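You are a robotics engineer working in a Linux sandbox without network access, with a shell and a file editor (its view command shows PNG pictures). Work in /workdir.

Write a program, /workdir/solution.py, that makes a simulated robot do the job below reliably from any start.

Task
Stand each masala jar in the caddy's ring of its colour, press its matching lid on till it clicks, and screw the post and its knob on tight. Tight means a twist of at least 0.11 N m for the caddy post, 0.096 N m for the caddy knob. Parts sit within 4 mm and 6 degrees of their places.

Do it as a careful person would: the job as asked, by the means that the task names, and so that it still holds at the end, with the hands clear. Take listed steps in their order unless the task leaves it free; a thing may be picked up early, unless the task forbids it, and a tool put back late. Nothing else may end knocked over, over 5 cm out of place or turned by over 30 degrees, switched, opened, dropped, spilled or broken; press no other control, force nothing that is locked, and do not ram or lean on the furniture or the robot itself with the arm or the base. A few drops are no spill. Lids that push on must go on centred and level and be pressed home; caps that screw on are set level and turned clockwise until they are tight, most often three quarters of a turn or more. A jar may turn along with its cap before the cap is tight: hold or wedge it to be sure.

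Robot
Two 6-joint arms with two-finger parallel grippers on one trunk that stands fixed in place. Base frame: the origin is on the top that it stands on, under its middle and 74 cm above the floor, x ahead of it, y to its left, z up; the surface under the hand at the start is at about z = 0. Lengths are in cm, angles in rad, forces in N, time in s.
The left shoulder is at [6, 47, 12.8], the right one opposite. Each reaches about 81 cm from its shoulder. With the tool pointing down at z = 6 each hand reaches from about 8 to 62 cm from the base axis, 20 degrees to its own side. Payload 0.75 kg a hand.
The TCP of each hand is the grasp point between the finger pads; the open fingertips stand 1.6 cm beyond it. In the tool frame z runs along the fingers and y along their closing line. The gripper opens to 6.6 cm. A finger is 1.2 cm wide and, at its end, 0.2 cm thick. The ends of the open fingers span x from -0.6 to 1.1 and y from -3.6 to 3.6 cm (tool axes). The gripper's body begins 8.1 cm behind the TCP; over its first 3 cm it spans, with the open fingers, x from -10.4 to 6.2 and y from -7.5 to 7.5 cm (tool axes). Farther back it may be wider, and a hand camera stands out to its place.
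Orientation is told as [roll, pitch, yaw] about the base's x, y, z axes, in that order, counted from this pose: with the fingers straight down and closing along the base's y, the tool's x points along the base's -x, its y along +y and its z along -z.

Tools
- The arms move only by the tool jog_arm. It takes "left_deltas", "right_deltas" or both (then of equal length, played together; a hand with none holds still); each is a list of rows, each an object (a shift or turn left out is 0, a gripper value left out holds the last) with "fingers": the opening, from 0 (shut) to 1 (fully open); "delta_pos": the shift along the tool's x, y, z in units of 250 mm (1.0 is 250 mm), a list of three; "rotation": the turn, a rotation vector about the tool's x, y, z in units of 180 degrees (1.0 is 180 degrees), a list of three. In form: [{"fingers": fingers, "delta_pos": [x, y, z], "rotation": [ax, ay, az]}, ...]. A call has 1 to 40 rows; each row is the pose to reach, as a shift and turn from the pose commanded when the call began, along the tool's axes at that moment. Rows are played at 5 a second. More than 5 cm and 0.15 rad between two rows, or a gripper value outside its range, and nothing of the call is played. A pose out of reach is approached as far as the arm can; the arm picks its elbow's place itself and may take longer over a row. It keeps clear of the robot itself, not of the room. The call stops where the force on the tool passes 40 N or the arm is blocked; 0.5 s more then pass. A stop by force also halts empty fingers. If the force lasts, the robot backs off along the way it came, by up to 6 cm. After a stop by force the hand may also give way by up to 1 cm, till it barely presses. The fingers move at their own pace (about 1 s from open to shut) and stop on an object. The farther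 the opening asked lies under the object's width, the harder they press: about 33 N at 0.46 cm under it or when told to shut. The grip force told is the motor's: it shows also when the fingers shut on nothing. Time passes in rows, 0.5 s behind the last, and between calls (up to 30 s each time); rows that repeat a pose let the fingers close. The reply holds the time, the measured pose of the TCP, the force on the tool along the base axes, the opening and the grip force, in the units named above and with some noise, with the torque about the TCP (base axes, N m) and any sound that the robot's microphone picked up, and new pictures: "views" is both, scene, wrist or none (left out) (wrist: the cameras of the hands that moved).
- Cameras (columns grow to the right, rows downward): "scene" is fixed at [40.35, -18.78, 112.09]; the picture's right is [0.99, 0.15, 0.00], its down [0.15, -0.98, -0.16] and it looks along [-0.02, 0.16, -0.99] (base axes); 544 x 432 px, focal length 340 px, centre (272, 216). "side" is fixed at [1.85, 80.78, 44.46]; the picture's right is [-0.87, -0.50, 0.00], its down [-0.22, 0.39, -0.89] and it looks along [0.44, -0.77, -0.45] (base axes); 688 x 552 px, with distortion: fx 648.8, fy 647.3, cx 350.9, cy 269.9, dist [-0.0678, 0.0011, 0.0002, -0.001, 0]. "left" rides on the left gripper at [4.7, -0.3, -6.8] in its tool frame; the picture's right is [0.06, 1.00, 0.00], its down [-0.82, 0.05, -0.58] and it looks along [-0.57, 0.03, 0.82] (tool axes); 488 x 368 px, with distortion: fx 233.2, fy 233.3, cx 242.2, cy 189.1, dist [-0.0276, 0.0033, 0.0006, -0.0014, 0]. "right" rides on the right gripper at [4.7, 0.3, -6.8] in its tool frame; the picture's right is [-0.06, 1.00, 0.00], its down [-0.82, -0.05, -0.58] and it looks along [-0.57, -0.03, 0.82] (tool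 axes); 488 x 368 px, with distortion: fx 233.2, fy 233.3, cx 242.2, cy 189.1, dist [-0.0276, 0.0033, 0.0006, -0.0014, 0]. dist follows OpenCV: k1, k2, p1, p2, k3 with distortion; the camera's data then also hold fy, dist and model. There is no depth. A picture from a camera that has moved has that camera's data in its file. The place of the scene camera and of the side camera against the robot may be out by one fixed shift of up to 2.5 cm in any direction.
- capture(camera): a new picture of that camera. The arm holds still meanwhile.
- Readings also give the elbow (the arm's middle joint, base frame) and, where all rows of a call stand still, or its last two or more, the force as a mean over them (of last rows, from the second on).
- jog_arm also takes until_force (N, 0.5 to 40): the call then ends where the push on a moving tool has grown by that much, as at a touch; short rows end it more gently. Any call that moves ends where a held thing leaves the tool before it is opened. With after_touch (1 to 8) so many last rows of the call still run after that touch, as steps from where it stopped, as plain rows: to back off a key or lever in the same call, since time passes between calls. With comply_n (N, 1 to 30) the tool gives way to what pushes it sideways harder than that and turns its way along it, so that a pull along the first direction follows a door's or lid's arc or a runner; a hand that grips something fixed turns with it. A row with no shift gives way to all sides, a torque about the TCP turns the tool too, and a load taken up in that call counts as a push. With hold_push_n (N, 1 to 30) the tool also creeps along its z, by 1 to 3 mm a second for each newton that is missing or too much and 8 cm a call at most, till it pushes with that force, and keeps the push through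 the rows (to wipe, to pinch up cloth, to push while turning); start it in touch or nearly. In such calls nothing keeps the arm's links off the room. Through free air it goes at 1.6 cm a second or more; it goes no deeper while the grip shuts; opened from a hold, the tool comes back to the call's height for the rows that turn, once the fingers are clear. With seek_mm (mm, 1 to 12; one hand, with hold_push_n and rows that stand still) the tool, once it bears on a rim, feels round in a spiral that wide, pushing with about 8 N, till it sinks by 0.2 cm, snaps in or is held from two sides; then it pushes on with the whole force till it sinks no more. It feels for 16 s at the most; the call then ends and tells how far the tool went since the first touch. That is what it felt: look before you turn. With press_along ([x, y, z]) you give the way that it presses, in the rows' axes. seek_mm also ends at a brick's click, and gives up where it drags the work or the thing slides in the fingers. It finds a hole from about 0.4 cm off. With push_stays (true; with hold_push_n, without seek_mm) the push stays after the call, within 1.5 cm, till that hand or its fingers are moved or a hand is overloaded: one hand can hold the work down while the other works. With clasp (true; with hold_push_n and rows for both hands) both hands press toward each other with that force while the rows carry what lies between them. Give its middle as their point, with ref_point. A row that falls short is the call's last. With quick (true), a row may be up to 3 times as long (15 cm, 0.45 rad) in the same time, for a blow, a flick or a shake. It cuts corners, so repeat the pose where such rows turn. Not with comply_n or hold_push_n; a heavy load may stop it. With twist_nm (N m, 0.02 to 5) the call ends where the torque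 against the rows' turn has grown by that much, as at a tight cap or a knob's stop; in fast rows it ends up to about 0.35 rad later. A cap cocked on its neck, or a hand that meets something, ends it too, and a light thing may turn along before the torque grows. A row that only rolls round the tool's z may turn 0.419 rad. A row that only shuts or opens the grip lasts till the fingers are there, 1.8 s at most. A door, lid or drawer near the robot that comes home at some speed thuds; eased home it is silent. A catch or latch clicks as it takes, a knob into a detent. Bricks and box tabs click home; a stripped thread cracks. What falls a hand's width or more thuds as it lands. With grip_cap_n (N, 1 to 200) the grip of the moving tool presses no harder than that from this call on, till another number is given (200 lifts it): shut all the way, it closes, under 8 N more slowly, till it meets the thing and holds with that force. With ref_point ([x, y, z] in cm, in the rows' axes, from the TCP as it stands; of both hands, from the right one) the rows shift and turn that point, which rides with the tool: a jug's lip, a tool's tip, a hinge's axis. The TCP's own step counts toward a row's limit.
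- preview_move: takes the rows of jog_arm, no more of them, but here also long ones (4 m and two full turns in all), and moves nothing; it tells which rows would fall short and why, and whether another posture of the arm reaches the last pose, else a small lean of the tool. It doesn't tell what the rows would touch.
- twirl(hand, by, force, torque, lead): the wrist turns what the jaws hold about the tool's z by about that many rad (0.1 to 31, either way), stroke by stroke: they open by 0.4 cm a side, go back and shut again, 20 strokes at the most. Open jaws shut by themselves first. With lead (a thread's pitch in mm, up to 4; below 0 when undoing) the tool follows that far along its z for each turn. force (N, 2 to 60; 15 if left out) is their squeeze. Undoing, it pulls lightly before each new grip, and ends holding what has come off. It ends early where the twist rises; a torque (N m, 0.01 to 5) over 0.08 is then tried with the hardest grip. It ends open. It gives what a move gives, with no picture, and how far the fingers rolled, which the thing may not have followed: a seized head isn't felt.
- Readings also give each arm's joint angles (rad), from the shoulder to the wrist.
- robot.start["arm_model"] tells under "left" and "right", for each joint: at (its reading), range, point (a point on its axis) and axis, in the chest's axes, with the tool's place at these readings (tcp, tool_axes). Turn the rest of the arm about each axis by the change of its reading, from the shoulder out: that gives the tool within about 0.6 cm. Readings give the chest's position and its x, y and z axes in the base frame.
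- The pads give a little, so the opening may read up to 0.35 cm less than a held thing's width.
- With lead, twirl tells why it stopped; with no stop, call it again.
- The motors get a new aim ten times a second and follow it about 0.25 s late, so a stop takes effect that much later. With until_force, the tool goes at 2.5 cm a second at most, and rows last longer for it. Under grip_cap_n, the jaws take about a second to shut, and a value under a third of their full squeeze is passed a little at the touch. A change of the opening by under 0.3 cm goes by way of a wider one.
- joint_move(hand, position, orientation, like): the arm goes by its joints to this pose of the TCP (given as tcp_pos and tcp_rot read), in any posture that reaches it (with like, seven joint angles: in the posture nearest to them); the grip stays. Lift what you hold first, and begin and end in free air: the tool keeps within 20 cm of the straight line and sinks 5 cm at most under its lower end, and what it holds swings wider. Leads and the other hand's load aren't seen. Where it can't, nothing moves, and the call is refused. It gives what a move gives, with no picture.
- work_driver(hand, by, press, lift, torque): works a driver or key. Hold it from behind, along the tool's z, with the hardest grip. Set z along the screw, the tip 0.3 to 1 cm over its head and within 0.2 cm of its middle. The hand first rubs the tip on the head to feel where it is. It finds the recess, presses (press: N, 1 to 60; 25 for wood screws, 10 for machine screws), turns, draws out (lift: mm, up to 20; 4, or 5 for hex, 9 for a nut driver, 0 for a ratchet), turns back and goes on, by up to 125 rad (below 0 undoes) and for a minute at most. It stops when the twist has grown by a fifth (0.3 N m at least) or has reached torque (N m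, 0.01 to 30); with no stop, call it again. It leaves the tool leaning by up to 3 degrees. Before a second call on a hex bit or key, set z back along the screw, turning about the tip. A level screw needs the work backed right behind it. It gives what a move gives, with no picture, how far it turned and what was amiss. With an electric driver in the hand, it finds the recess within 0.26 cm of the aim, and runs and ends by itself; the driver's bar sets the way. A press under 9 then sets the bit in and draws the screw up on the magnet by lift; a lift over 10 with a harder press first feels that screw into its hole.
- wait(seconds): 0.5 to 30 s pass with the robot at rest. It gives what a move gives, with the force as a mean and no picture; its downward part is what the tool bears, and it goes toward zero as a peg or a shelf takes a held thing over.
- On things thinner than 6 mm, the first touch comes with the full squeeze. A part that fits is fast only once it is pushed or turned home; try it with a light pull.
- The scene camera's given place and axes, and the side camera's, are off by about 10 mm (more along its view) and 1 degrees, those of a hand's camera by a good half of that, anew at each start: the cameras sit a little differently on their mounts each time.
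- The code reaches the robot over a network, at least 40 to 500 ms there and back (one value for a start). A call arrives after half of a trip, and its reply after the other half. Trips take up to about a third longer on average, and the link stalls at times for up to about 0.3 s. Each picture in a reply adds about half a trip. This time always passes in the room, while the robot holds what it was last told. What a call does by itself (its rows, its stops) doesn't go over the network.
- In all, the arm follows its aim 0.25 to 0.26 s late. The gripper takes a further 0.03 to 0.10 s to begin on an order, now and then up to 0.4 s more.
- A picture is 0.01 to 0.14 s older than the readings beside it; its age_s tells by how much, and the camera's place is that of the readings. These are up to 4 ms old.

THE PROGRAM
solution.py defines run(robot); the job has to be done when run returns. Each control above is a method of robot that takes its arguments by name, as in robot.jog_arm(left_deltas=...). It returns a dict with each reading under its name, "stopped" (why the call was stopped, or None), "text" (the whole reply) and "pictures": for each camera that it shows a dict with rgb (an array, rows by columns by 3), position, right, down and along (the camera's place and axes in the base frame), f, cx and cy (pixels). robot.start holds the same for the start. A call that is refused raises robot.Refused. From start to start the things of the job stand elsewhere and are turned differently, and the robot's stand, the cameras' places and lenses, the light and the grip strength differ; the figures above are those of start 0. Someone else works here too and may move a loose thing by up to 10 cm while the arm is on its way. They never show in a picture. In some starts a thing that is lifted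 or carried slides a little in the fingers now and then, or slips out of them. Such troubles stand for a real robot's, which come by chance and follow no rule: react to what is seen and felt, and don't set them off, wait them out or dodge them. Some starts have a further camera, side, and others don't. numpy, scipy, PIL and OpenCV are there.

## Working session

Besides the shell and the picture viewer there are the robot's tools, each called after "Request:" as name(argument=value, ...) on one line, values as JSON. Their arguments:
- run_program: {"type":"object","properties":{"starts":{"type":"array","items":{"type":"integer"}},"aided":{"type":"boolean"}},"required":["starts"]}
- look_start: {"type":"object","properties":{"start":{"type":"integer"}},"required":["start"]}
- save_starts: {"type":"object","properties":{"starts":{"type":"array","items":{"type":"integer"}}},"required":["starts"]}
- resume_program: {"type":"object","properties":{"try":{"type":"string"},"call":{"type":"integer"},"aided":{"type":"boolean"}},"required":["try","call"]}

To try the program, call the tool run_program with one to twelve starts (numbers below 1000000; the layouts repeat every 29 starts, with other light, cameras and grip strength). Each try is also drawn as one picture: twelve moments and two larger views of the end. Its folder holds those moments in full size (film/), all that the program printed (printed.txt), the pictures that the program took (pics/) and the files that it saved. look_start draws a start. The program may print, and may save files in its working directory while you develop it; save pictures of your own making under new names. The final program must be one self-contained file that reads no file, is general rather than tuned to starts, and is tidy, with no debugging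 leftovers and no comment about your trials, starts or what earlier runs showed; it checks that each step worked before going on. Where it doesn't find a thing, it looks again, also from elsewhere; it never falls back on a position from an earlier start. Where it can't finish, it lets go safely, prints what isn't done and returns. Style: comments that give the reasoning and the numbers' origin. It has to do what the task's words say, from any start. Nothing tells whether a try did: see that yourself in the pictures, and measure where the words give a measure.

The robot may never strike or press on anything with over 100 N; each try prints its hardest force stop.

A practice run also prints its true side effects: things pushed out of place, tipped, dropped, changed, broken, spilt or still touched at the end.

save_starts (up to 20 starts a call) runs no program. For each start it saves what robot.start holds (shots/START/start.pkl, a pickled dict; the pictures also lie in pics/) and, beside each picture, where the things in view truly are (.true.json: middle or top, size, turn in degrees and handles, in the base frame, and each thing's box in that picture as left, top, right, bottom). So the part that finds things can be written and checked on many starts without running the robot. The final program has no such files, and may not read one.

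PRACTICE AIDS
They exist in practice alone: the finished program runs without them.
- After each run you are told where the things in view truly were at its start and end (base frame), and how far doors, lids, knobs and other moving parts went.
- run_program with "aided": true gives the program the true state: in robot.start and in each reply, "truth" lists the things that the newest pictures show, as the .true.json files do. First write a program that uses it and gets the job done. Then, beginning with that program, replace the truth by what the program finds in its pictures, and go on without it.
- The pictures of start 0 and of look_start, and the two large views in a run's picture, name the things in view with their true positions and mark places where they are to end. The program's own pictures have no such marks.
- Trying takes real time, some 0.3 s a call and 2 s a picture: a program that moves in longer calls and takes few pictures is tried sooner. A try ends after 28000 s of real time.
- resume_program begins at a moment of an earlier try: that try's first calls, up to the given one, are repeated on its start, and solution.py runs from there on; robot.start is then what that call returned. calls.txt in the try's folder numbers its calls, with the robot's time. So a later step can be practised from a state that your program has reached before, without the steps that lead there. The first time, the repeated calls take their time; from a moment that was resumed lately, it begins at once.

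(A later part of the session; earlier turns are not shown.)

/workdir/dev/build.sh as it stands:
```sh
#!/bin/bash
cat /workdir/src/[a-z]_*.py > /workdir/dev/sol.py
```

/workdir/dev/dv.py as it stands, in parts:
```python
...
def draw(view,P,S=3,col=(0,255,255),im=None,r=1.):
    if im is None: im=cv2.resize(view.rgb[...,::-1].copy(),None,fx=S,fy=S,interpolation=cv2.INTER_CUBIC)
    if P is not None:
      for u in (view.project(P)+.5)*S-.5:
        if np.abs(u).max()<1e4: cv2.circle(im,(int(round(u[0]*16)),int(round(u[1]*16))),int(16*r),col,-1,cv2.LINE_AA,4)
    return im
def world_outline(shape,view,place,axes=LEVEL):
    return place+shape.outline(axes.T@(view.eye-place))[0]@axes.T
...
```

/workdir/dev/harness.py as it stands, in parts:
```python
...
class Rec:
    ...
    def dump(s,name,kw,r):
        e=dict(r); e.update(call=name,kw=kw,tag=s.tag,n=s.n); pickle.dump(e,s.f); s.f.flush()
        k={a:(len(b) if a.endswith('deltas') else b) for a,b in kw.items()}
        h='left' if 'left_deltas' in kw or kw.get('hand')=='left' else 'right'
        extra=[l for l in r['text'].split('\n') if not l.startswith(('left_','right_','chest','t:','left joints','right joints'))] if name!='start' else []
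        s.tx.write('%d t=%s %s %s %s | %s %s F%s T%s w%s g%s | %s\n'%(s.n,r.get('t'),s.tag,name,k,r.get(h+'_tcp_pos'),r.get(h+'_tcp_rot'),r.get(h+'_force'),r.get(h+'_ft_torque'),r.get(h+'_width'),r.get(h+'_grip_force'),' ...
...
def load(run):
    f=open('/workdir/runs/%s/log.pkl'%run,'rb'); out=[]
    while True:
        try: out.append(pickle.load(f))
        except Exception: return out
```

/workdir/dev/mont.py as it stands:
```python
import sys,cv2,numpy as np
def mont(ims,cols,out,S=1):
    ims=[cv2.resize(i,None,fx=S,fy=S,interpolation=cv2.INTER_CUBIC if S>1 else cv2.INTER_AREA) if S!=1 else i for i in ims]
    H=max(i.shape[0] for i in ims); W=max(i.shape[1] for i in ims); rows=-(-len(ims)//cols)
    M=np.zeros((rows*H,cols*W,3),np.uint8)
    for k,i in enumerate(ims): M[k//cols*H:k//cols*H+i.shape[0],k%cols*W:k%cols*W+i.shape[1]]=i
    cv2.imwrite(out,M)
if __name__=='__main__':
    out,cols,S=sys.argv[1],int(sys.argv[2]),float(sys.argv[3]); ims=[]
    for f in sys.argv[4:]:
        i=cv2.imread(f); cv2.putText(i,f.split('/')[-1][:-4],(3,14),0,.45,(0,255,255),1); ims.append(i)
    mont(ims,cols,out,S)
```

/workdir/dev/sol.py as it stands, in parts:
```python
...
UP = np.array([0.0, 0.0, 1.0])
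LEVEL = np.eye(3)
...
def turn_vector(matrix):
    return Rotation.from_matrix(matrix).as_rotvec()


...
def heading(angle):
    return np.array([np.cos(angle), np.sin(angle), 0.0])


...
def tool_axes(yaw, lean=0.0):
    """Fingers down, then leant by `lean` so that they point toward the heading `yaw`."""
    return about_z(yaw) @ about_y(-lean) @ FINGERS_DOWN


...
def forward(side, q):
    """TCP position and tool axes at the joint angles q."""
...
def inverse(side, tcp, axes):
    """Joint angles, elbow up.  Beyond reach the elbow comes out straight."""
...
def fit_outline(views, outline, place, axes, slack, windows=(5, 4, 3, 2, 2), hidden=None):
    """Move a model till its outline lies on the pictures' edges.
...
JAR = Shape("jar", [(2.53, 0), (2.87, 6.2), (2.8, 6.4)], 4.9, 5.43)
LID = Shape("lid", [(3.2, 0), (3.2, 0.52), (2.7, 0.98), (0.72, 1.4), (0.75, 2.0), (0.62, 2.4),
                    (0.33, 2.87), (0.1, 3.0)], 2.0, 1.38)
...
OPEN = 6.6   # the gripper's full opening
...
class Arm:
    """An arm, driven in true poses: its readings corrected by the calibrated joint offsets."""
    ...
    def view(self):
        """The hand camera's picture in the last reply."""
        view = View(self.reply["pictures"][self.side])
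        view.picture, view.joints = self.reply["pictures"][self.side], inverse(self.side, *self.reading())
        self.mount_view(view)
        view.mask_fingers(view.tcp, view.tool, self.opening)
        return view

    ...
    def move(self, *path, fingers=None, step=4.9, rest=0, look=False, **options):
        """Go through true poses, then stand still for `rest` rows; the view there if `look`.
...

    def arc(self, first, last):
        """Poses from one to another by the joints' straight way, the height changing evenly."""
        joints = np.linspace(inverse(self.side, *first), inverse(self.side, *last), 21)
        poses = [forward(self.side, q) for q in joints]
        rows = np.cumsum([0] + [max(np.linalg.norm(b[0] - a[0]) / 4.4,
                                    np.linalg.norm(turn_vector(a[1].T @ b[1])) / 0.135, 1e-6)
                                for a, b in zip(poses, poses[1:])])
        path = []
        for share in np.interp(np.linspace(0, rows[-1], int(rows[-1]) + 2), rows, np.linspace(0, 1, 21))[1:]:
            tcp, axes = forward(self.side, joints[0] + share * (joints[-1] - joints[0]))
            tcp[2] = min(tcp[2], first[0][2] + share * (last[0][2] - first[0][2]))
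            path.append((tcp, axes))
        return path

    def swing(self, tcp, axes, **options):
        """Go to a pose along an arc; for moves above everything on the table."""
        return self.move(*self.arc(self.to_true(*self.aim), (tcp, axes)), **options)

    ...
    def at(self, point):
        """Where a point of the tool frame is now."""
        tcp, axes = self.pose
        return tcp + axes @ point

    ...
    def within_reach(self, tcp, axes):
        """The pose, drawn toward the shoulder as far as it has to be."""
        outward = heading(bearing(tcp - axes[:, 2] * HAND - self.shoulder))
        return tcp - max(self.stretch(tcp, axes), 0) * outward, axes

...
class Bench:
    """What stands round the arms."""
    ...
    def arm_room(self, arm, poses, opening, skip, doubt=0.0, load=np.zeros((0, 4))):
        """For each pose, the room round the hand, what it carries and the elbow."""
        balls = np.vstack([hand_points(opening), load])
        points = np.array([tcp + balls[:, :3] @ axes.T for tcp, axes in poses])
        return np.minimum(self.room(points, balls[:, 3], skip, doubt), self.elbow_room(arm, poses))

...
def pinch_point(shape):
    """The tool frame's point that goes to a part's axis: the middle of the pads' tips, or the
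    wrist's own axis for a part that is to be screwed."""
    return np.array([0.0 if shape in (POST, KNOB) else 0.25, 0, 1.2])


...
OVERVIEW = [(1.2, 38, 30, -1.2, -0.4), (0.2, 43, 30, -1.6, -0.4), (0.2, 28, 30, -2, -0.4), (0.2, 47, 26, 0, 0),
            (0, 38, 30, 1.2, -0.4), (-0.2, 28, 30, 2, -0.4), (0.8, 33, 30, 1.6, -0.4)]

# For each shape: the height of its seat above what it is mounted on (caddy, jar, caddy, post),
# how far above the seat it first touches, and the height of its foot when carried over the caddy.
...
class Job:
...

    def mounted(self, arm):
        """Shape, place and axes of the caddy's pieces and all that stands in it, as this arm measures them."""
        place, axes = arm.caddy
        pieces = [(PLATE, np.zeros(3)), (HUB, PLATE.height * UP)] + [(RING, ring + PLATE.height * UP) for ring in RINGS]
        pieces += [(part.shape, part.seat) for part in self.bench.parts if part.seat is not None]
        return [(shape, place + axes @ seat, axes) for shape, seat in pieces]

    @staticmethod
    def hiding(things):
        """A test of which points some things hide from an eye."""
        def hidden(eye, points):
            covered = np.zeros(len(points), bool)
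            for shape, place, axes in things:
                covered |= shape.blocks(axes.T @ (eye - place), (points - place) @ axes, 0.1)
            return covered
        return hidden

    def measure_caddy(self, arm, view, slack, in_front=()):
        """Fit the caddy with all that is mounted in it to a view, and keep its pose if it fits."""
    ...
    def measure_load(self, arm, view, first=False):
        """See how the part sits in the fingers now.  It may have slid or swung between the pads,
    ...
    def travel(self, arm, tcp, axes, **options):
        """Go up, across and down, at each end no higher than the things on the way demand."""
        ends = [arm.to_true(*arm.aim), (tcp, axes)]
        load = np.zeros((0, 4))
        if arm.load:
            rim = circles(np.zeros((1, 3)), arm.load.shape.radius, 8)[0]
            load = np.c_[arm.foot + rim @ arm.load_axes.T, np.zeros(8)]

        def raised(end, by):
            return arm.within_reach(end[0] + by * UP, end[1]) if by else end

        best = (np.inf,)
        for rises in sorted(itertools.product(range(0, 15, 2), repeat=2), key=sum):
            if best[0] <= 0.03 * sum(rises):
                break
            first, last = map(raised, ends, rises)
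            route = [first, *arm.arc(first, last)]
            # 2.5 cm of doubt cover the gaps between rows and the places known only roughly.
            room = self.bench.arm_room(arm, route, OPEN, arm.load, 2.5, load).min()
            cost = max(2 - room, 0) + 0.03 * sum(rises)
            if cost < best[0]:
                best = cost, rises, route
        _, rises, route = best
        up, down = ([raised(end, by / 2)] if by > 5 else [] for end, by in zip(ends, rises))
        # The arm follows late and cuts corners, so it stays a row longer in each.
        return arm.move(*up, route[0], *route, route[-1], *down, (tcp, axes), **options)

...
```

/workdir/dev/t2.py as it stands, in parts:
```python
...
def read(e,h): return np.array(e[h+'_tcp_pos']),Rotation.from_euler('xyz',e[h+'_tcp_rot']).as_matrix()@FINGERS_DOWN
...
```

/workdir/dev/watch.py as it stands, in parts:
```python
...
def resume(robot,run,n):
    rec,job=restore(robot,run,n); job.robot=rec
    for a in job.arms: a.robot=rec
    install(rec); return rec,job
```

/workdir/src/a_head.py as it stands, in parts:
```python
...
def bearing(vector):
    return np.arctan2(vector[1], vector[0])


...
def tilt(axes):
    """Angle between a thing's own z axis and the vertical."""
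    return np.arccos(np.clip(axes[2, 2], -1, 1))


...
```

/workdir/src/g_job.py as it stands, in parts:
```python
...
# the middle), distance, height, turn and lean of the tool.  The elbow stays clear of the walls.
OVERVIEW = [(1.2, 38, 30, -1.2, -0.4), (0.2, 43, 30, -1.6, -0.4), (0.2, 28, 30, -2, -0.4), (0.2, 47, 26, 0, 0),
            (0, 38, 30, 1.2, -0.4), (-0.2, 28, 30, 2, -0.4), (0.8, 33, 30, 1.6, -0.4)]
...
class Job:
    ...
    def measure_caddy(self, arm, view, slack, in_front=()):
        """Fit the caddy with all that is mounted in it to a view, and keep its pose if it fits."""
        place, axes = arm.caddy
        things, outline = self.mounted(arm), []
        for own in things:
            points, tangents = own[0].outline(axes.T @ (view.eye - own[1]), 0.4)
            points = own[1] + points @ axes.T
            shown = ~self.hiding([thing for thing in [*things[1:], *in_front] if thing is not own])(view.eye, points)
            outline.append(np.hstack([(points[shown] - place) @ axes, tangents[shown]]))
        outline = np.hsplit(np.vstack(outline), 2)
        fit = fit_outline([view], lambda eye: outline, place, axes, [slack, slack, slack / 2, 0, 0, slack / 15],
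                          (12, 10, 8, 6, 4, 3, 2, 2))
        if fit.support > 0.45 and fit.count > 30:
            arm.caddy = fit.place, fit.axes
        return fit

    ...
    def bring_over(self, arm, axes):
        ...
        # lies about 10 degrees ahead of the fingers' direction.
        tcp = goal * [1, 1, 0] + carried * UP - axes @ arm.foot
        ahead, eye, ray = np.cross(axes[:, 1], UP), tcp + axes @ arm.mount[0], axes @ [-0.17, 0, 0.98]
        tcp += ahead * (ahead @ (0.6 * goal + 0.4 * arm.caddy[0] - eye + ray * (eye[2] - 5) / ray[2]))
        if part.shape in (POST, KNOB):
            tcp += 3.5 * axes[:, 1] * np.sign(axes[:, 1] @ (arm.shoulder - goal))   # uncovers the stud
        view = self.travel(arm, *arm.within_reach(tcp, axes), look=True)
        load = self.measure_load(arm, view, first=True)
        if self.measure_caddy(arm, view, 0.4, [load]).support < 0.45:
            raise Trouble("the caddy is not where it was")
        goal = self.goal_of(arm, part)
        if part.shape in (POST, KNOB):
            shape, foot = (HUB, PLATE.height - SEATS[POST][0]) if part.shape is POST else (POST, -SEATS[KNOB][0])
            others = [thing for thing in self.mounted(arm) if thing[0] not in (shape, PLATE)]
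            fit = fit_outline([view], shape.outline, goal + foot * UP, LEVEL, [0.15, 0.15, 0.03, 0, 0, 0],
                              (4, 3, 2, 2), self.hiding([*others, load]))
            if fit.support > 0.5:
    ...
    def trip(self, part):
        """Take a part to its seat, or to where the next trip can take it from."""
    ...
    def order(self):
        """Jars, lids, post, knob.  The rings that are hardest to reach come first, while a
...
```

```bash
cd /workdir; python3 - <<'EOF'
def sub(f,a,b):
    s=open(f).read(); assert s.count(a)==1,(f,a[:60],s.count(a)); open(f,'w').write(s.replace(a,b))
def between(f,a,b,new):
    s=open(f).read(); i=s.index(a); j=s.index(b,i); open(f,'w').write(s[:i]+new+s[j:])
g='src/g_job.py'; d='src/d_arm.py'
between(g,'        best = (np.inf,)','    @staticmethod\n    def upright','''        best = (np.inf,)
        for detour in sorted(itertools.product(RISES, RISES, (0, 6, 12)), key=sum):
            if best[0] <= 0.03 * sum(detour):
                break
            first, last = map(raised, ends, detour)
            route = [first, *arm.arc(first, last, detour[2])]
            # 2.5 cm of doubt cover the gaps between rows and the places known only roughly.
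            room = self.bench.arm_room(arm, route, OPEN, arm.load, 2.5, load).min()
            best = min(best, (max(2 - room, 0) + 0.03 * sum(detour), detour, route), key=lambda choice: choice[0])
        _, detour, route = best
        up, down = ([raised(end, by / 2)] if by > 5 else [] for end, by in zip(ends, detour))
        # The arm follows late and cuts corners, so it stays a row longer in each.
        return arm.move(*up, route[0], *route, route[-1], *down, (tcp, axes), **options)

''')
sub(g,'''Go up, across and down, at each end no higher than the things on the way demand.''','''Go up, across and down, by the least detour that leaves 2 cm of room.''')
sub(g,'''# For each shape: the height''','''RISES = (0, 2, 4, 6, 9, 13)   # what a way may begin or end with, to get over things

# For each shape: the height''')
between(d,'    def arc(','    def swing(','''    def arc(self, first, last, bow=0.0):
        """Poses from one to another by the joints' straight way, the height changing evenly;
        half way they are drawn toward the shoulder by `bow`."""
        ends = [inverse(self.side, *first), inverse(self.side, *last)]

        def pose(share):
            q = ends[0] + share * (ends[1] - ends[0])
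            tcp, axes = forward(self.side, q)
            tcp[2] = min(tcp[2], first[0][2] + share * (last[0][2] - first[0][2]))
            return tcp - bow * np.sin(np.pi * share) * heading(q[0]), axes

        shares = np.linspace(0, 1, 11)
        poses = [pose(share) for share in shares]
        rows = np.cumsum([0] + [max(np.linalg.norm(b[0] - a[0]) / 4.4,
                                    np.linalg.norm(turn_vector(a[1].T @ b[1])) / 0.135, 1e-6)
                                for a, b in zip(poses, poses[1:])])
        return [pose(share) for share in np.interp(np.linspace(0, rows[-1], int(rows[-1]) + 2), rows, shares)[1:]]

''')
EOF
bash dev/build.sh; cd dev; python3 - <<'EOF'
from sol import *
import pickle
class F: start=pickle.load(open('/workdir/shots/0/start.pkl','rb'))
arm=Arm(F,'right'); b=Bench(np.array([36,4,0.]))
for nudge in (0,1):
  last=None
  for direction, distance, height, twist, lean in OVERVIEW:
    yaw=direction+.2*nudge; pose=arm.within_reach(arm.shoulder*[1,1,0]+(distance+5*nudge)*heading(yaw)+height*UP,tool_axes(yaw+twist,lean))
    print(nudge,direction,distance,twist,np.round(b.arm_room(arm,[pose],OPEN,None),1),last and np.round(b.arm_room(arm,arm.arc(last,pose),OPEN,None).min(),1),np.round(inverse('right',*pose),2)); last=pose
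EOF
```

```text
0 1.2 38 -1.2 [14.8] None [1.02 0.22 1.09 0.38 2.02 1.16]
0 0.2 43 -1.6 [2.7] 2.7 [0.02 0.31 0.96 0.42 1.9  1.55]
0 0.2 28 -2 [-0.3] -0.3 [-0.08 -0.32  1.72  0.4   1.67  1.78]
0 0.2 47 0 [5.] -0.1 [ 0.2   0.44  0.83  0.    1.86 -0.  ]
0 0 38 1.2 [6.4] 5.8 [ 0.18  0.22  1.09 -0.38  2.02 -1.16]
0 -0.2 28 2 [1.8] 1.8 [ 0.08 -0.32  1.72 -0.4   1.67 -1.78]
0 0.8 33 1.6 [7.8] 3.6 [ 1.03 -0.06  1.45 -0.4   1.81 -1.45]
1 1.2 38 -1.2 [7.5] None [1.24 0.46 0.73 0.41 2.13 1.23]
1 0.2 43 -1.6 [9.4] 9.4 [0.24 0.61 0.46 0.46 2.08 1.66]
1 0.2 28 -2 [4.4] 4.4 [ 0.17 -0.16  1.57  0.39  1.65  1.82]
1 0.2 47 0 [5.1] 4.6 [ 0.4   0.67  0.44  0.    2.03 -0.  ]
1 0 38 1.2 [10.7] 5.7 [ 0.36  0.46  0.73 -0.41  2.13 -1.23]
1 -0.2 28 2 [4.4] 4.4 [ 0.23 -0.16  1.57 -0.39  1.65 -1.82]
1 0.8 33 1.6 [10.9] 4.9 [ 1.2   0.11  1.24 -0.41  1.84 -1.5 ]
```

```bash
cd /workdir; sed -i 's/(0.2, 28, 30, -2, -0.4)/(0.3, 29, 30, -2, -0.4)/' src/g_job.py; sed -i 's/if fit.support > 0.45 and fit.count > 30:/if fit.support > 0.48 and fit.count > 30:/; s/\[load\]).support < 0.45/[load]).support < 0.48/' src/g_job.py; bash dev/build.sh; cat > solution.py <<'EOF'
import sys; sys.path.insert(0,'/workdir/dev')
from watch import *
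def run(robot):
    rec,job=resume(robot,'018_start8',189)
    for part in job.order():
        for k in range(4):
            if part.seat is None: job.trip(part)
        print(part.name,part.seat is not None,rec.n)
    pickle.dump(job,open('state_%d.pkl'%rec.n,'wb'))
EOF
head -3 runs/018_start8/calls.txt; wc -l runs/018_start8/calls.txt; sed -n 188,190p runs/018_start8/calls.txt; cd dev; (python3 dry.py 0 29 > ../tmp/d0.txt 2>&1 &)
```

```text
1 3.1 s jog_arm
2 4.9 s jog_arm
3 7.8 s jog_arm
199 runs/018_start8/calls.txt
188 356.7 s jog_arm
189 358.1 s jog_arm
190 362.6 s jog_arm
```

Request:
resume_program(try="018_start8", call=189, aided=true)

```text
start 8: the program crashed; ended at 388 s after 19 calls; force stops 0; side effects: sc lid yellow is still touched; picture: runs/019_start8/film.png
truly, at the start (base frame, cm): spice caddy middle [37.1, 3.5, 1.5], turned -92.0 degrees; masala jar middle [37.1, -17.5, 3.6], turned -90.0 degrees; masala jar middle [46.9, 24.5, 3.6], turned -50.0 degrees; masala jar middle [13.6, 28.4, 3.2], turned 63.0 degrees; masala jar middle [48.8, -27.3, 3.6], turned 123.0 degrees; masala jar middle [42.7, 54.1, 3.2], turned 113.0 degrees; masala jar middle [56.5, -41.4, 3.2], turned 58.0 degrees; masala jar middle [37.3, 43.3, 3.6], turned 172.0 degrees; masala jar middle [46.9, -17.5, 3.6], turned -170.0 degrees; masala jar lid middle [27.2, 29.4, 1.9], turned -31.0 degrees; masala jar lid middle [7.2, -29.2, 1.5], turned 118.0 degrees; masala jar lid middle [27.3, -36.5, 1.9], turned -90.0 degrees; masala jar lid middle [32.4, 52.5, 1.5], turned 7.0 degrees; masala jar lid middle [37.0, -36.3, 1.9], turned -134.0 degrees; masala jar lid middle [27.3, 43.5, 1.9], turned -90.0 degrees; masala jar lid middle [27.9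, -20.4, 1.9], turned 1.0 degrees
truly, at the end (base frame, cm): spice caddy middle [37.1, 3.5, 1.5], turned -92.0 degrees; masala jar middle [46.3, 3.1, 4.4], turned -82.0 degrees; masala jar middle [43.4, -3.3, 4.4], turned -113.0 degrees; masala jar middle [36.8, -5.6, 4.4], turned 111.0 degrees; masala jar middle [30.5, -2.7, 4.4], turned -129.0 degrees; masala jar middle [28.1, 3.7, 4.4], turned 39.0 degrees; masala jar middle [30.9, 10.0, 4.4], turned 108.0 degrees; masala jar middle [37.4, 12.5, 4.4], turned 130.0 degrees; masala jar middle [43.7, 9.6, 4.4], turned -92.0 degrees; masala jar lid middle [46.3, 3.1, 8.7], turned -41.0 degrees; masala jar lid middle [43.4, -2.9, 9.0], turned -157.0 degrees; masala jar lid middle [27.3, -36.5, 1.9], turned -90.0 degrees; masala jar lid middle [32.4, 52.5, 1.5], turned 7.0 degrees; masala jar lid middle [37.0, -36.3, 1.9], turned -134.0 degrees; masala jar lid middle [27.3, 43.5, 1.9], turned -90.0 degrees; masala jar lid middle [27.9, -20.4, 1.9], turned 1.0 degrees
blue jar True 189
yellow jar True 189
red jar True 189
purple jar True 189
orange jar True 189
green jar True 189
white jar True 189
pink jar True 189
blue lid True 189
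Traceback (most recent call last):
  File "solution.py", line 7, in run
    if part.seat is None: job.trip(part)
                          ~~~~~~~~^^^^^^
  File "/workdir/dev/watch.py", line 41, in g
    try: r=f(self,*a,**k)
           ~^^^^^^^^^^^^^
  File "/workdir/dev/sol.py", line 1269, in trip
    self.press_lid(arm, goal, axes)
    ~~~~~~~~~~~~~~^^^^^^^^^^^^^^^^^
  File "/workdir/dev/watch.py", line 41, in g
    try: r=f(self,*a,**k)
           ~^^^^^^^^^^^^^
  File "/workdir/dev/sol.py", line 1170, in press_lid
    raise Trouble(f"the {arm.load.name} did not click")
sol.Trouble: the yellow lid did not click
```

```bash
cd /workdir; cut -c1-170 runs/019_start8/detail.txt; cat tmp/d0.txt | cut -c1-200; ls runs/019_start8/ov; f=($(ls runs/019_start8/ov/*)); python3 dev/mont.py tmp/a.png 2 0.9 ${f[@]}
```

```text
[189 t=358.1] trip yellow lid
[189 t=358.1] plan yellow lid
  plan right lean -0.30 yaws 1.46 2.94 from [  7.994 -29.637   0.2  ] wait None
[190 t=362.3] pick right yellow lid 
  [191] fit spot: d [0.018 0.109 0.005] turn [ 0. -0. -0.] sup 0.84 n 79 sd [0.061 0.058 0.24 ]
  [193] steer r 0.07 t -0.10 z 0.00 ang 0.013 F [-0.4, -0.6, 3.1]
  [193] fit pick: d [-0.031 -0.04  -0.019] turn [-0.  0.  0.] sup 0.82 n 63 sd [0.053 0.044 0.139]
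  [194] steer r 0.09 t 0.03 z 0.08 ang 0.012 F [-0.1, -0.4, 2.1]
  [195] steer r 0.01 t 0.02 z 0.01 ang 0.014 F [0.0, 0.5, 2.5]
  width 1.35 grip 32.8
[196 t=372.5] bring_over right 
  [197] fit fit: d [-0.03   0.007 -0.004] turn [-0.362 -0.316 -0.   ] sup 0.96 n 50 sd [0.057 0.129 0.073]
  [197] fit fit: d [-0.048  0.015 -0.004] turn [-0.172  0.018 -0.   ] sup 0.98 n 50 sd [0.1   0.125 0.106]
  [197] fit measure_caddy: d [-0.1   -0.026 -0.085] turn [-0.     0.     0.409] sup 0.67 n 251 sd [0.04  0.04  0.096]
  [199] steer r -0.01 t 0.03 z -0.13 ang 0.006 F [3.2, 4.4, 0.7]
  [199] fit fit: d [ 0.001  0.002 -0.001] turn [ 0.163 -0.013  0.   ] sup 0.96 n 51 sd [0.056 0.114 0.073]
  [200] steer r 0.05 t 0.04 z 0.11 ang 0.005 F [3.5, 4.0, 0.8]
[200 t=381.1] press_lid right  
  [201] steer r 0.07 t 0.03 z 0.27 ang 0.008 F [2.6, 5.4, 7.7]
  [202] steer r 0.08 t 0.03 z 0.35 ang 0.015 F [3.1, 4.5, 9.1]
  [203] steer r 0.08 t 0.01 z 0.36 ang 0.015 F [1.0, 1.0, 5.9]
  [204] steer r 0.12 t 0.00 z 0.32 ang 0.021 F [2.3, 5.0, 12.1]
  [205] steer r 0.07 t 0.02 z 0.34 ang 0.010 F [-3.2, -4.2, 7.9]
  [206] steer r 0.11 t 0.03 z 0.32 ang 0.011 F [2.8, 5.5, 14.7]
  [207] steer r 0.12 t 0.04 z 0.34 ang 0.020 F [3.1, 4.7, 16.8]
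  [208] steer r 0.12 t 0.04 z 0.34 ang 0.020 F [-2.8, -2.3, 15.4]
  TROUBLE in press_lid the yellow lid did not click
  TROUBLE in trip the yellow lid did not click
0 trips 21 t 633 calls 366 high 33 room 0.21 yellow lid pick/travel row 13/14 elbow [ 17.73 -27.39  11.6 ] q [ 1.03 -0.36  2.32  0.    1.18 -0.  ]
1 trips 20 t 620 calls 357 high 29 room 1.04 orange lid let_go row 0/1 ball [-0.3  -1.73  1.62] at [26.19  2.45  8.69] furn 21.4 ['orange jar'] 
   LIMIT green lid pick/travel [ 0.89  0.49  1.08 -0.    1.58  0.03] [ 0.85  0.83  0.43 -0.    2.    0.03]
2 trips 22 t 649 calls 379 high 23 room 1.02 pink lid let_go row 0/1 ball [ 0.8  -1.73  1.62] at [47.1  -1.48  8.67] furn 9.4 ['pink jar']
3 trips 23 t 682 calls 393 high 24 room 0.98 red lid press_lid row 0/1 ball [0.8  0.83 1.62] at [46.48 -2.16  8.63] furn 9.9 ['red jar']
4 trips 22 t 660 calls 382 high 23 room -0.13 red lid pick/travel row 13/16 ball [ 3.  -7.5 -8.1] at [11.52 43.43 18.23] furn 42.8 []
5 trips 24 t 727 calls 431 high 24 room 1.02 white lid let_go row 0/1 ball [0.8  1.73 1.62] at [47.17 -0.59  8.67] furn 9.4 ['white jar']
6 trips 20 t 619 calls 353 high 26 room 0.8 blue jar pick/travel row 17/18 ball [ 6.2  1.2 -6.2] at [12.72 50.34 18.35] furn 42.1 []
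7 trips 21 t 626 calls 365 high 26 room 0.98 red lid press_lid row 0/1 ball [ 0.8  -0.83  1.62] at [ 46.33 -13.76   8.63] furn 10.1 ['red jar']
8 trips 22 t 668 calls 383 high 29 room 0.98 white lid press_lid row 0/1 ball [ 0.8  -0.83  1.62] at [46.64  2.42  8.63] furn 7.8 ['white jar']
9 trips 22 t 664 calls 381 high 25 room 1.02 orange lid let_go row 0/1 ball [ 0.8  -1.73  1.62] at [34.57  8.85  8.67] furn 19.7 ['orange jar']
10 trips 20 t 621 calls 358 high 25 room 0.95 orange lid pick/travel row 9/10 elbow [ 29.65 -36.79  11.65] q [ 0.41 -0.48  2.46  0.    0.82 -0.  ]
11 trips 21 t 633 calls 368 high 26 room 1.02 orange lid let_go row 0/1 ball [0.8  1.73 1.62] at [31.45 10.34  8.67] furn 22.3 ['orange jar']
12 trips 23 t 677 calls 393 high 26 room 1.1 purple lid press_lid row 0/1 ball [ 0.8  -0.83  1.62] at [ 23.67 -11.82   8.75] furn 22.6 ['purple jar']
13 trips 21 t 656 calls 371 high 25 room 0.82 yellow lid pick/travel row 13/14 ball [ 3.   7.5 -8.1] at [11.71 42.11 19.12] furn 40.3 []
14 trips 24 t 701 calls 406 high 25 room -0.41 red jar pick/travel row 18/19 elbow [ 17.19 -22.63  14.84] q [ 1.03 -0.39  2.25  0.17  1.09 -0.73] 
   LIMIT blue lid pick/travel [-0.71  0.52  1.06  0.1   1.53 -0.04] [-0.75  0.84  0.45  0.1   1.89 -0.04]
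15 trips 22 t 681 calls 399 high 34 room 0.78 post pick/travel row 14/18 elbow [ 14.94 -28.56  23.45] q [ 1.12 -0.51  2.03  0.    1.62 -0.  ]
16 trips 21 t 642 calls 371 high 25 room 1.02 orange lid let_go row 0/1 ball [ 0.8  -1.73  1.62] at [30.27  9.77  8.67] furn 19.5 ['orange jar']
17 trips 23 t 680 calls 393 high 26 room 1.02 pink lid let_go row 0/1 ball [ 0.8  -1.73  1.62] at [47.1  -1.48  8.67] furn 9.4 ['pink jar']
18 trips 23 t 686 calls 396 high 28 room 1.02 pink lid let_go row 0/1 ball [ 0.8  -1.73  1.62] at [44.47 -0.91  8.67] furn 11.6 ['pink jar']
19 trips 24 t 706 calls 407 high 27 room 1.06 green lid let_go row 0/1 ball [ 0.8  -1.73  1.62] at [37.93 -3.03  8.71] furn 17.0 ['green jar']
20 trips 23 t 694 calls 396 high 26 room 1.02 pink lid let_go row 0/1 ball [0.8  1.73 1.62] at [44.47  0.77  8.67] furn 11.6 ['pink jar']
21 trips 22 t 695 calls 409 high 29 room 0.67 yellow lid pick/travel row 13/14 elbow [ 12.39 -29.57  11.6 ] q [ 1.22 -0.52  2.44  0.    1.22 -0.  ]
22 trips 22 t 655 calls 381 high 24 room 1.06 pink lid let_go row 0/1 ball [ 0.8  -1.73  1.62] at [45.29 -0.98  8.71] furn 9.6 ['pink jar']
191.jpg
193.jpg
197.jpg
199.jpg
```

View /workdir/tmp/a.png

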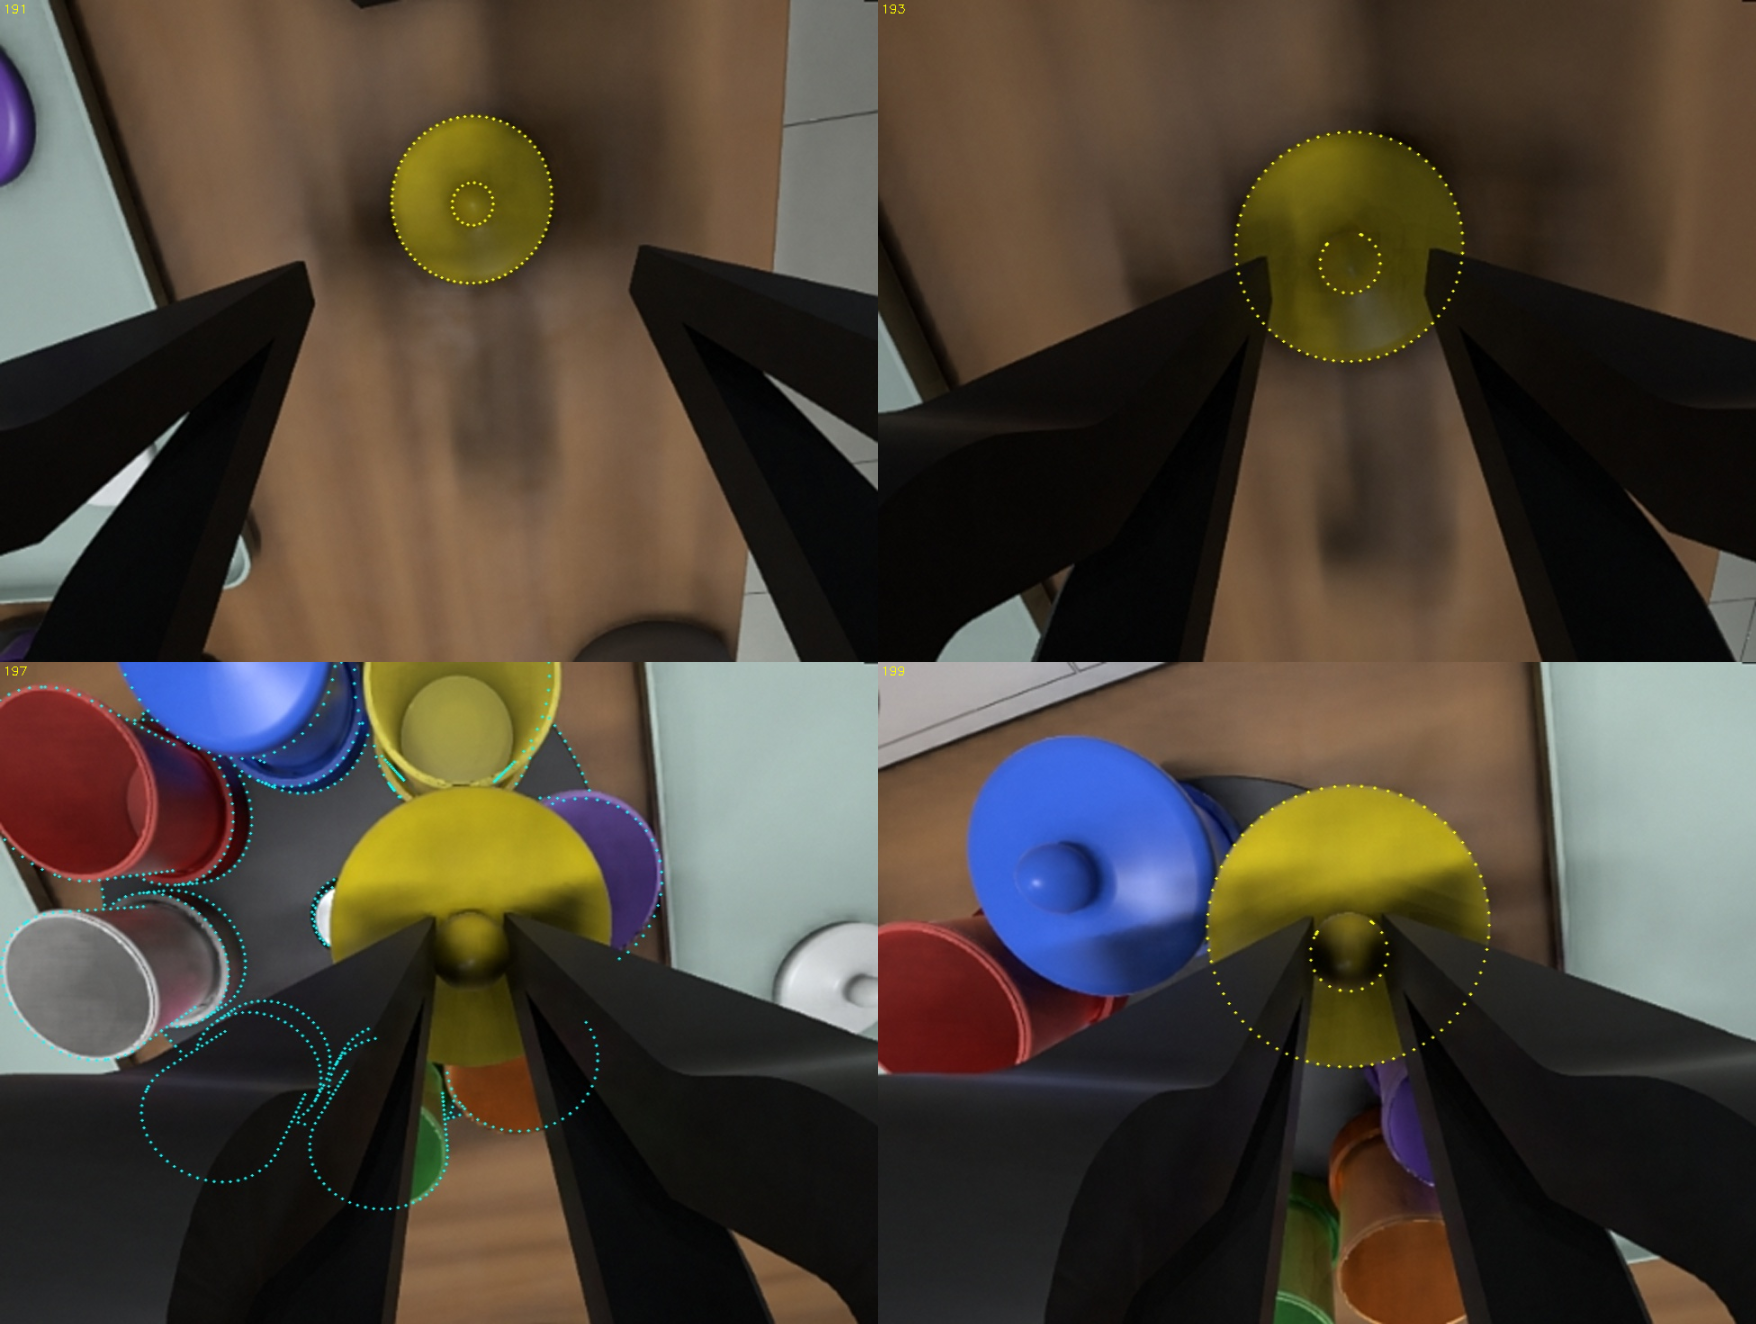

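```bash
cd /workdir/dev; cat > t12.py <<'EOF'
from watch import *
from dv import *
run='019_start8'
L={e['n']:e for e in load(run)}
job=pickle.load(open('/workdir/runs/%s/state_189.pkl'%run,'rb')); arm=job.arms[1]
arm.reply=L[196]; tcp,ax=arm.pose; part=job.bench.part(LID,'yellow')
arm.load=part; arm.load_axes=ax.T; arm.foot=pinch_point(LID)-ax.T@UP*LID.pinch
arm.reply=L[197]; view=arm.view(); ld=job.measure_load(arm,view,True); print('foot',arm.foot)
c0=arm.caddy; f=job.measure_caddy(arm,view,.4,[ld]); print('caddy',f.place,np.degrees(bearing(f.axes[:,0])),f.support)
T=[t for t in L[197]['truth']]; 
for t in T: print(t['name'],t['centre'],t['tilt'],t['foot_top_z'])
print('lid seen',ld[1],'top/centre',ld[1]+1.5*ld[2][:,2],np.degrees(tilt(ld[2])))
things=job.mounted(arm); im=None
for th in things:
    if th[0] in (JAR,LID):
        for sl in ([.2,.2,.02,0,0,0],[.2,.2,.2,0,0,0]):
            g=fit_outline([view],th[0].outline,th[1],LEVEL,sl,(8,6,4,3,2,2),job.hiding([t for t in things[1:] if t is not th]+[ld]))
            if g.count>10: print(th[0].name,th[1],'d',g.place-th[1],'sup %.2f'%g.support,g.count,10*g.spread[:3])
        im=draw(view,world_outline(th[0],view,g.place),3,im=im)
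cv2.imwrite('/workdir/tmp/a.png',im[:700])
arm.reply=L[199]; print('hover: lid centre',arm.at(arm.foot)+1.5*UP); 
for t in L[199]['truth']: print(t['name'],t['centre'],t['tilt'])
EOF
python3 t12.py
```

```text
foot [-0.369  0.023  3.024]
caddy [38.285  2.774  0.052] -2.1453277429762925 0.6729222520107239
spice caddy [37.1, 3.5, 1.5] 0 [0.0, 3.0]
masala jar [46.3, 3.1, 4.4] 0 [1.2, 7.6]
masala jar [43.3, -3.3, 4.4] 0 [1.2, 7.6]
masala jar [36.8, -5.6, 4.4] 0 [1.2, 7.6]
masala jar [30.5, -2.7, 4.4] 0 [1.2, 7.6]
masala jar [28.1, 3.7, 4.4] 0 [1.2, 7.6]
masala jar [30.9, 10.0, 4.4] 0 [1.2, 7.6]
masala jar [37.4, 12.5, 4.4] 0 [1.2, 7.6]
masala jar [43.7, 9.6, 4.4] 0 [1.2, 7.6]
masala jar lid [46.3, 3.1, 8.7] 0 [7.2, 10.2]
masala jar lid [36.7, -1.7, 13.3] 1 [11.7, 14.9]
masala jar lid [27.3, -36.5, 1.9] 0 [0.4, 3.4]
masala jar lid [32.4, 52.5, 1.5] 0 [0.0, 3.0]
masala jar lid [37.0, -36.3, 1.9] 0 [0.4, 3.4]
masala jar lid [27.3, 43.5, 1.9] 0 [0.4, 3.4]
masala jar lid [27.9, -20.4, 1.9] 0 [0.4, 3.4]
lid seen [37.834 -2.494 11.897] top/centre [37.83  -2.463 13.397] 1.209545311112364
jar [44.931  8.979  1.252] d [-0.002 -0.112  0.03 ] sup 0.85 46 [0.099 0.183 0.158]
jar [44.931  8.979  1.252] d [-0.03 -0.17  0.1 ] sup 0.89 50 [0.115 0.217 0.235]
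jar [38.667 11.899  1.252] d [-0.011 -0.251 -0.002] sup 0.64 18 [0.097 0.306 0.199]
jar [38.667 11.899  1.252] d [ 0.001 -0.142 -0.106] sup 0.61 17 [0.225 1.414 1.385]
jar [29.221  3.064  1.252] d [-0.015  0.017  0.   ] sup 0.82 23 [0.308 0.157 0.199]
jar [29.221  3.064  1.252] d [-0.011  0.012 -0.001] sup 0.82 23 [1.259 0.331 1.504]
jar [31.763 -3.436  1.252] d [-0.041  0.14   0.001] sup 0.95 19 [0.223 0.133 0.199]
jar [31.763 -3.436  1.252] d [-0.009  0.134  0.052] sup 1.00 20 [1.01  0.224 1.471]
jar [37.663 -6.326  1.252] d [ 0.24  -0.018  0.003] sup 0.97 29 [0.082 0.123 0.196]
jar [37.663 -6.326  1.252] d [0.239 0.003 0.047] sup 1.00 29 [0.083 0.403 0.803]
jar [44.499 -3.767  1.252] d [-0.109 -0.275  0.015] sup 0.81 39 [0.086 0.071 0.193]
jar [44.499 -3.767  1.252] d [-0.12  -0.272  0.181] sup 0.86 43 [0.087 0.062 0.471]
lid [47.405  2.292  7.152] d [0.159 0.113 0.002] sup 0.77 24 [0.096 0.125 0.196]
lid [47.405  2.292  7.152] d [0.134 0.082 0.093] sup 0.71 22 [0.271 0.359 0.927]
hover: lid centre [44.47  -3.751 10.124]
spice caddy [37.1, 3.5, 1.5] 0
masala jar [46.3, 3.1, 4.4] 0
masala jar [43.3, -3.3, 4.4] 0
masala jar [36.8, -5.6, 4.4] 0
masala jar [30.5, -2.7, 4.4] 0
masala jar [28.1, 3.7, 4.4] 0
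masala jar [30.9, 10.0, 4.4] 0
masala jar [37.4, 12.5, 4.4] 0
masala jar [43.7, 9.6, 4.4] 0
masala jar lid [46.3, 3.1, 8.7] 0
masala jar lid [43.4, -2.9, 10.1] 1
masala jar lid [27.3, -36.5, 1.9] 0
masala jar lid [32.4, 52.5, 1.5] 0
masala jar lid [37.0, -36.3, 1.9] 0
masala jar lid [27.3, 43.5, 1.9] 0
masala jar lid [27.9, -20.4, 1.9] 0
```

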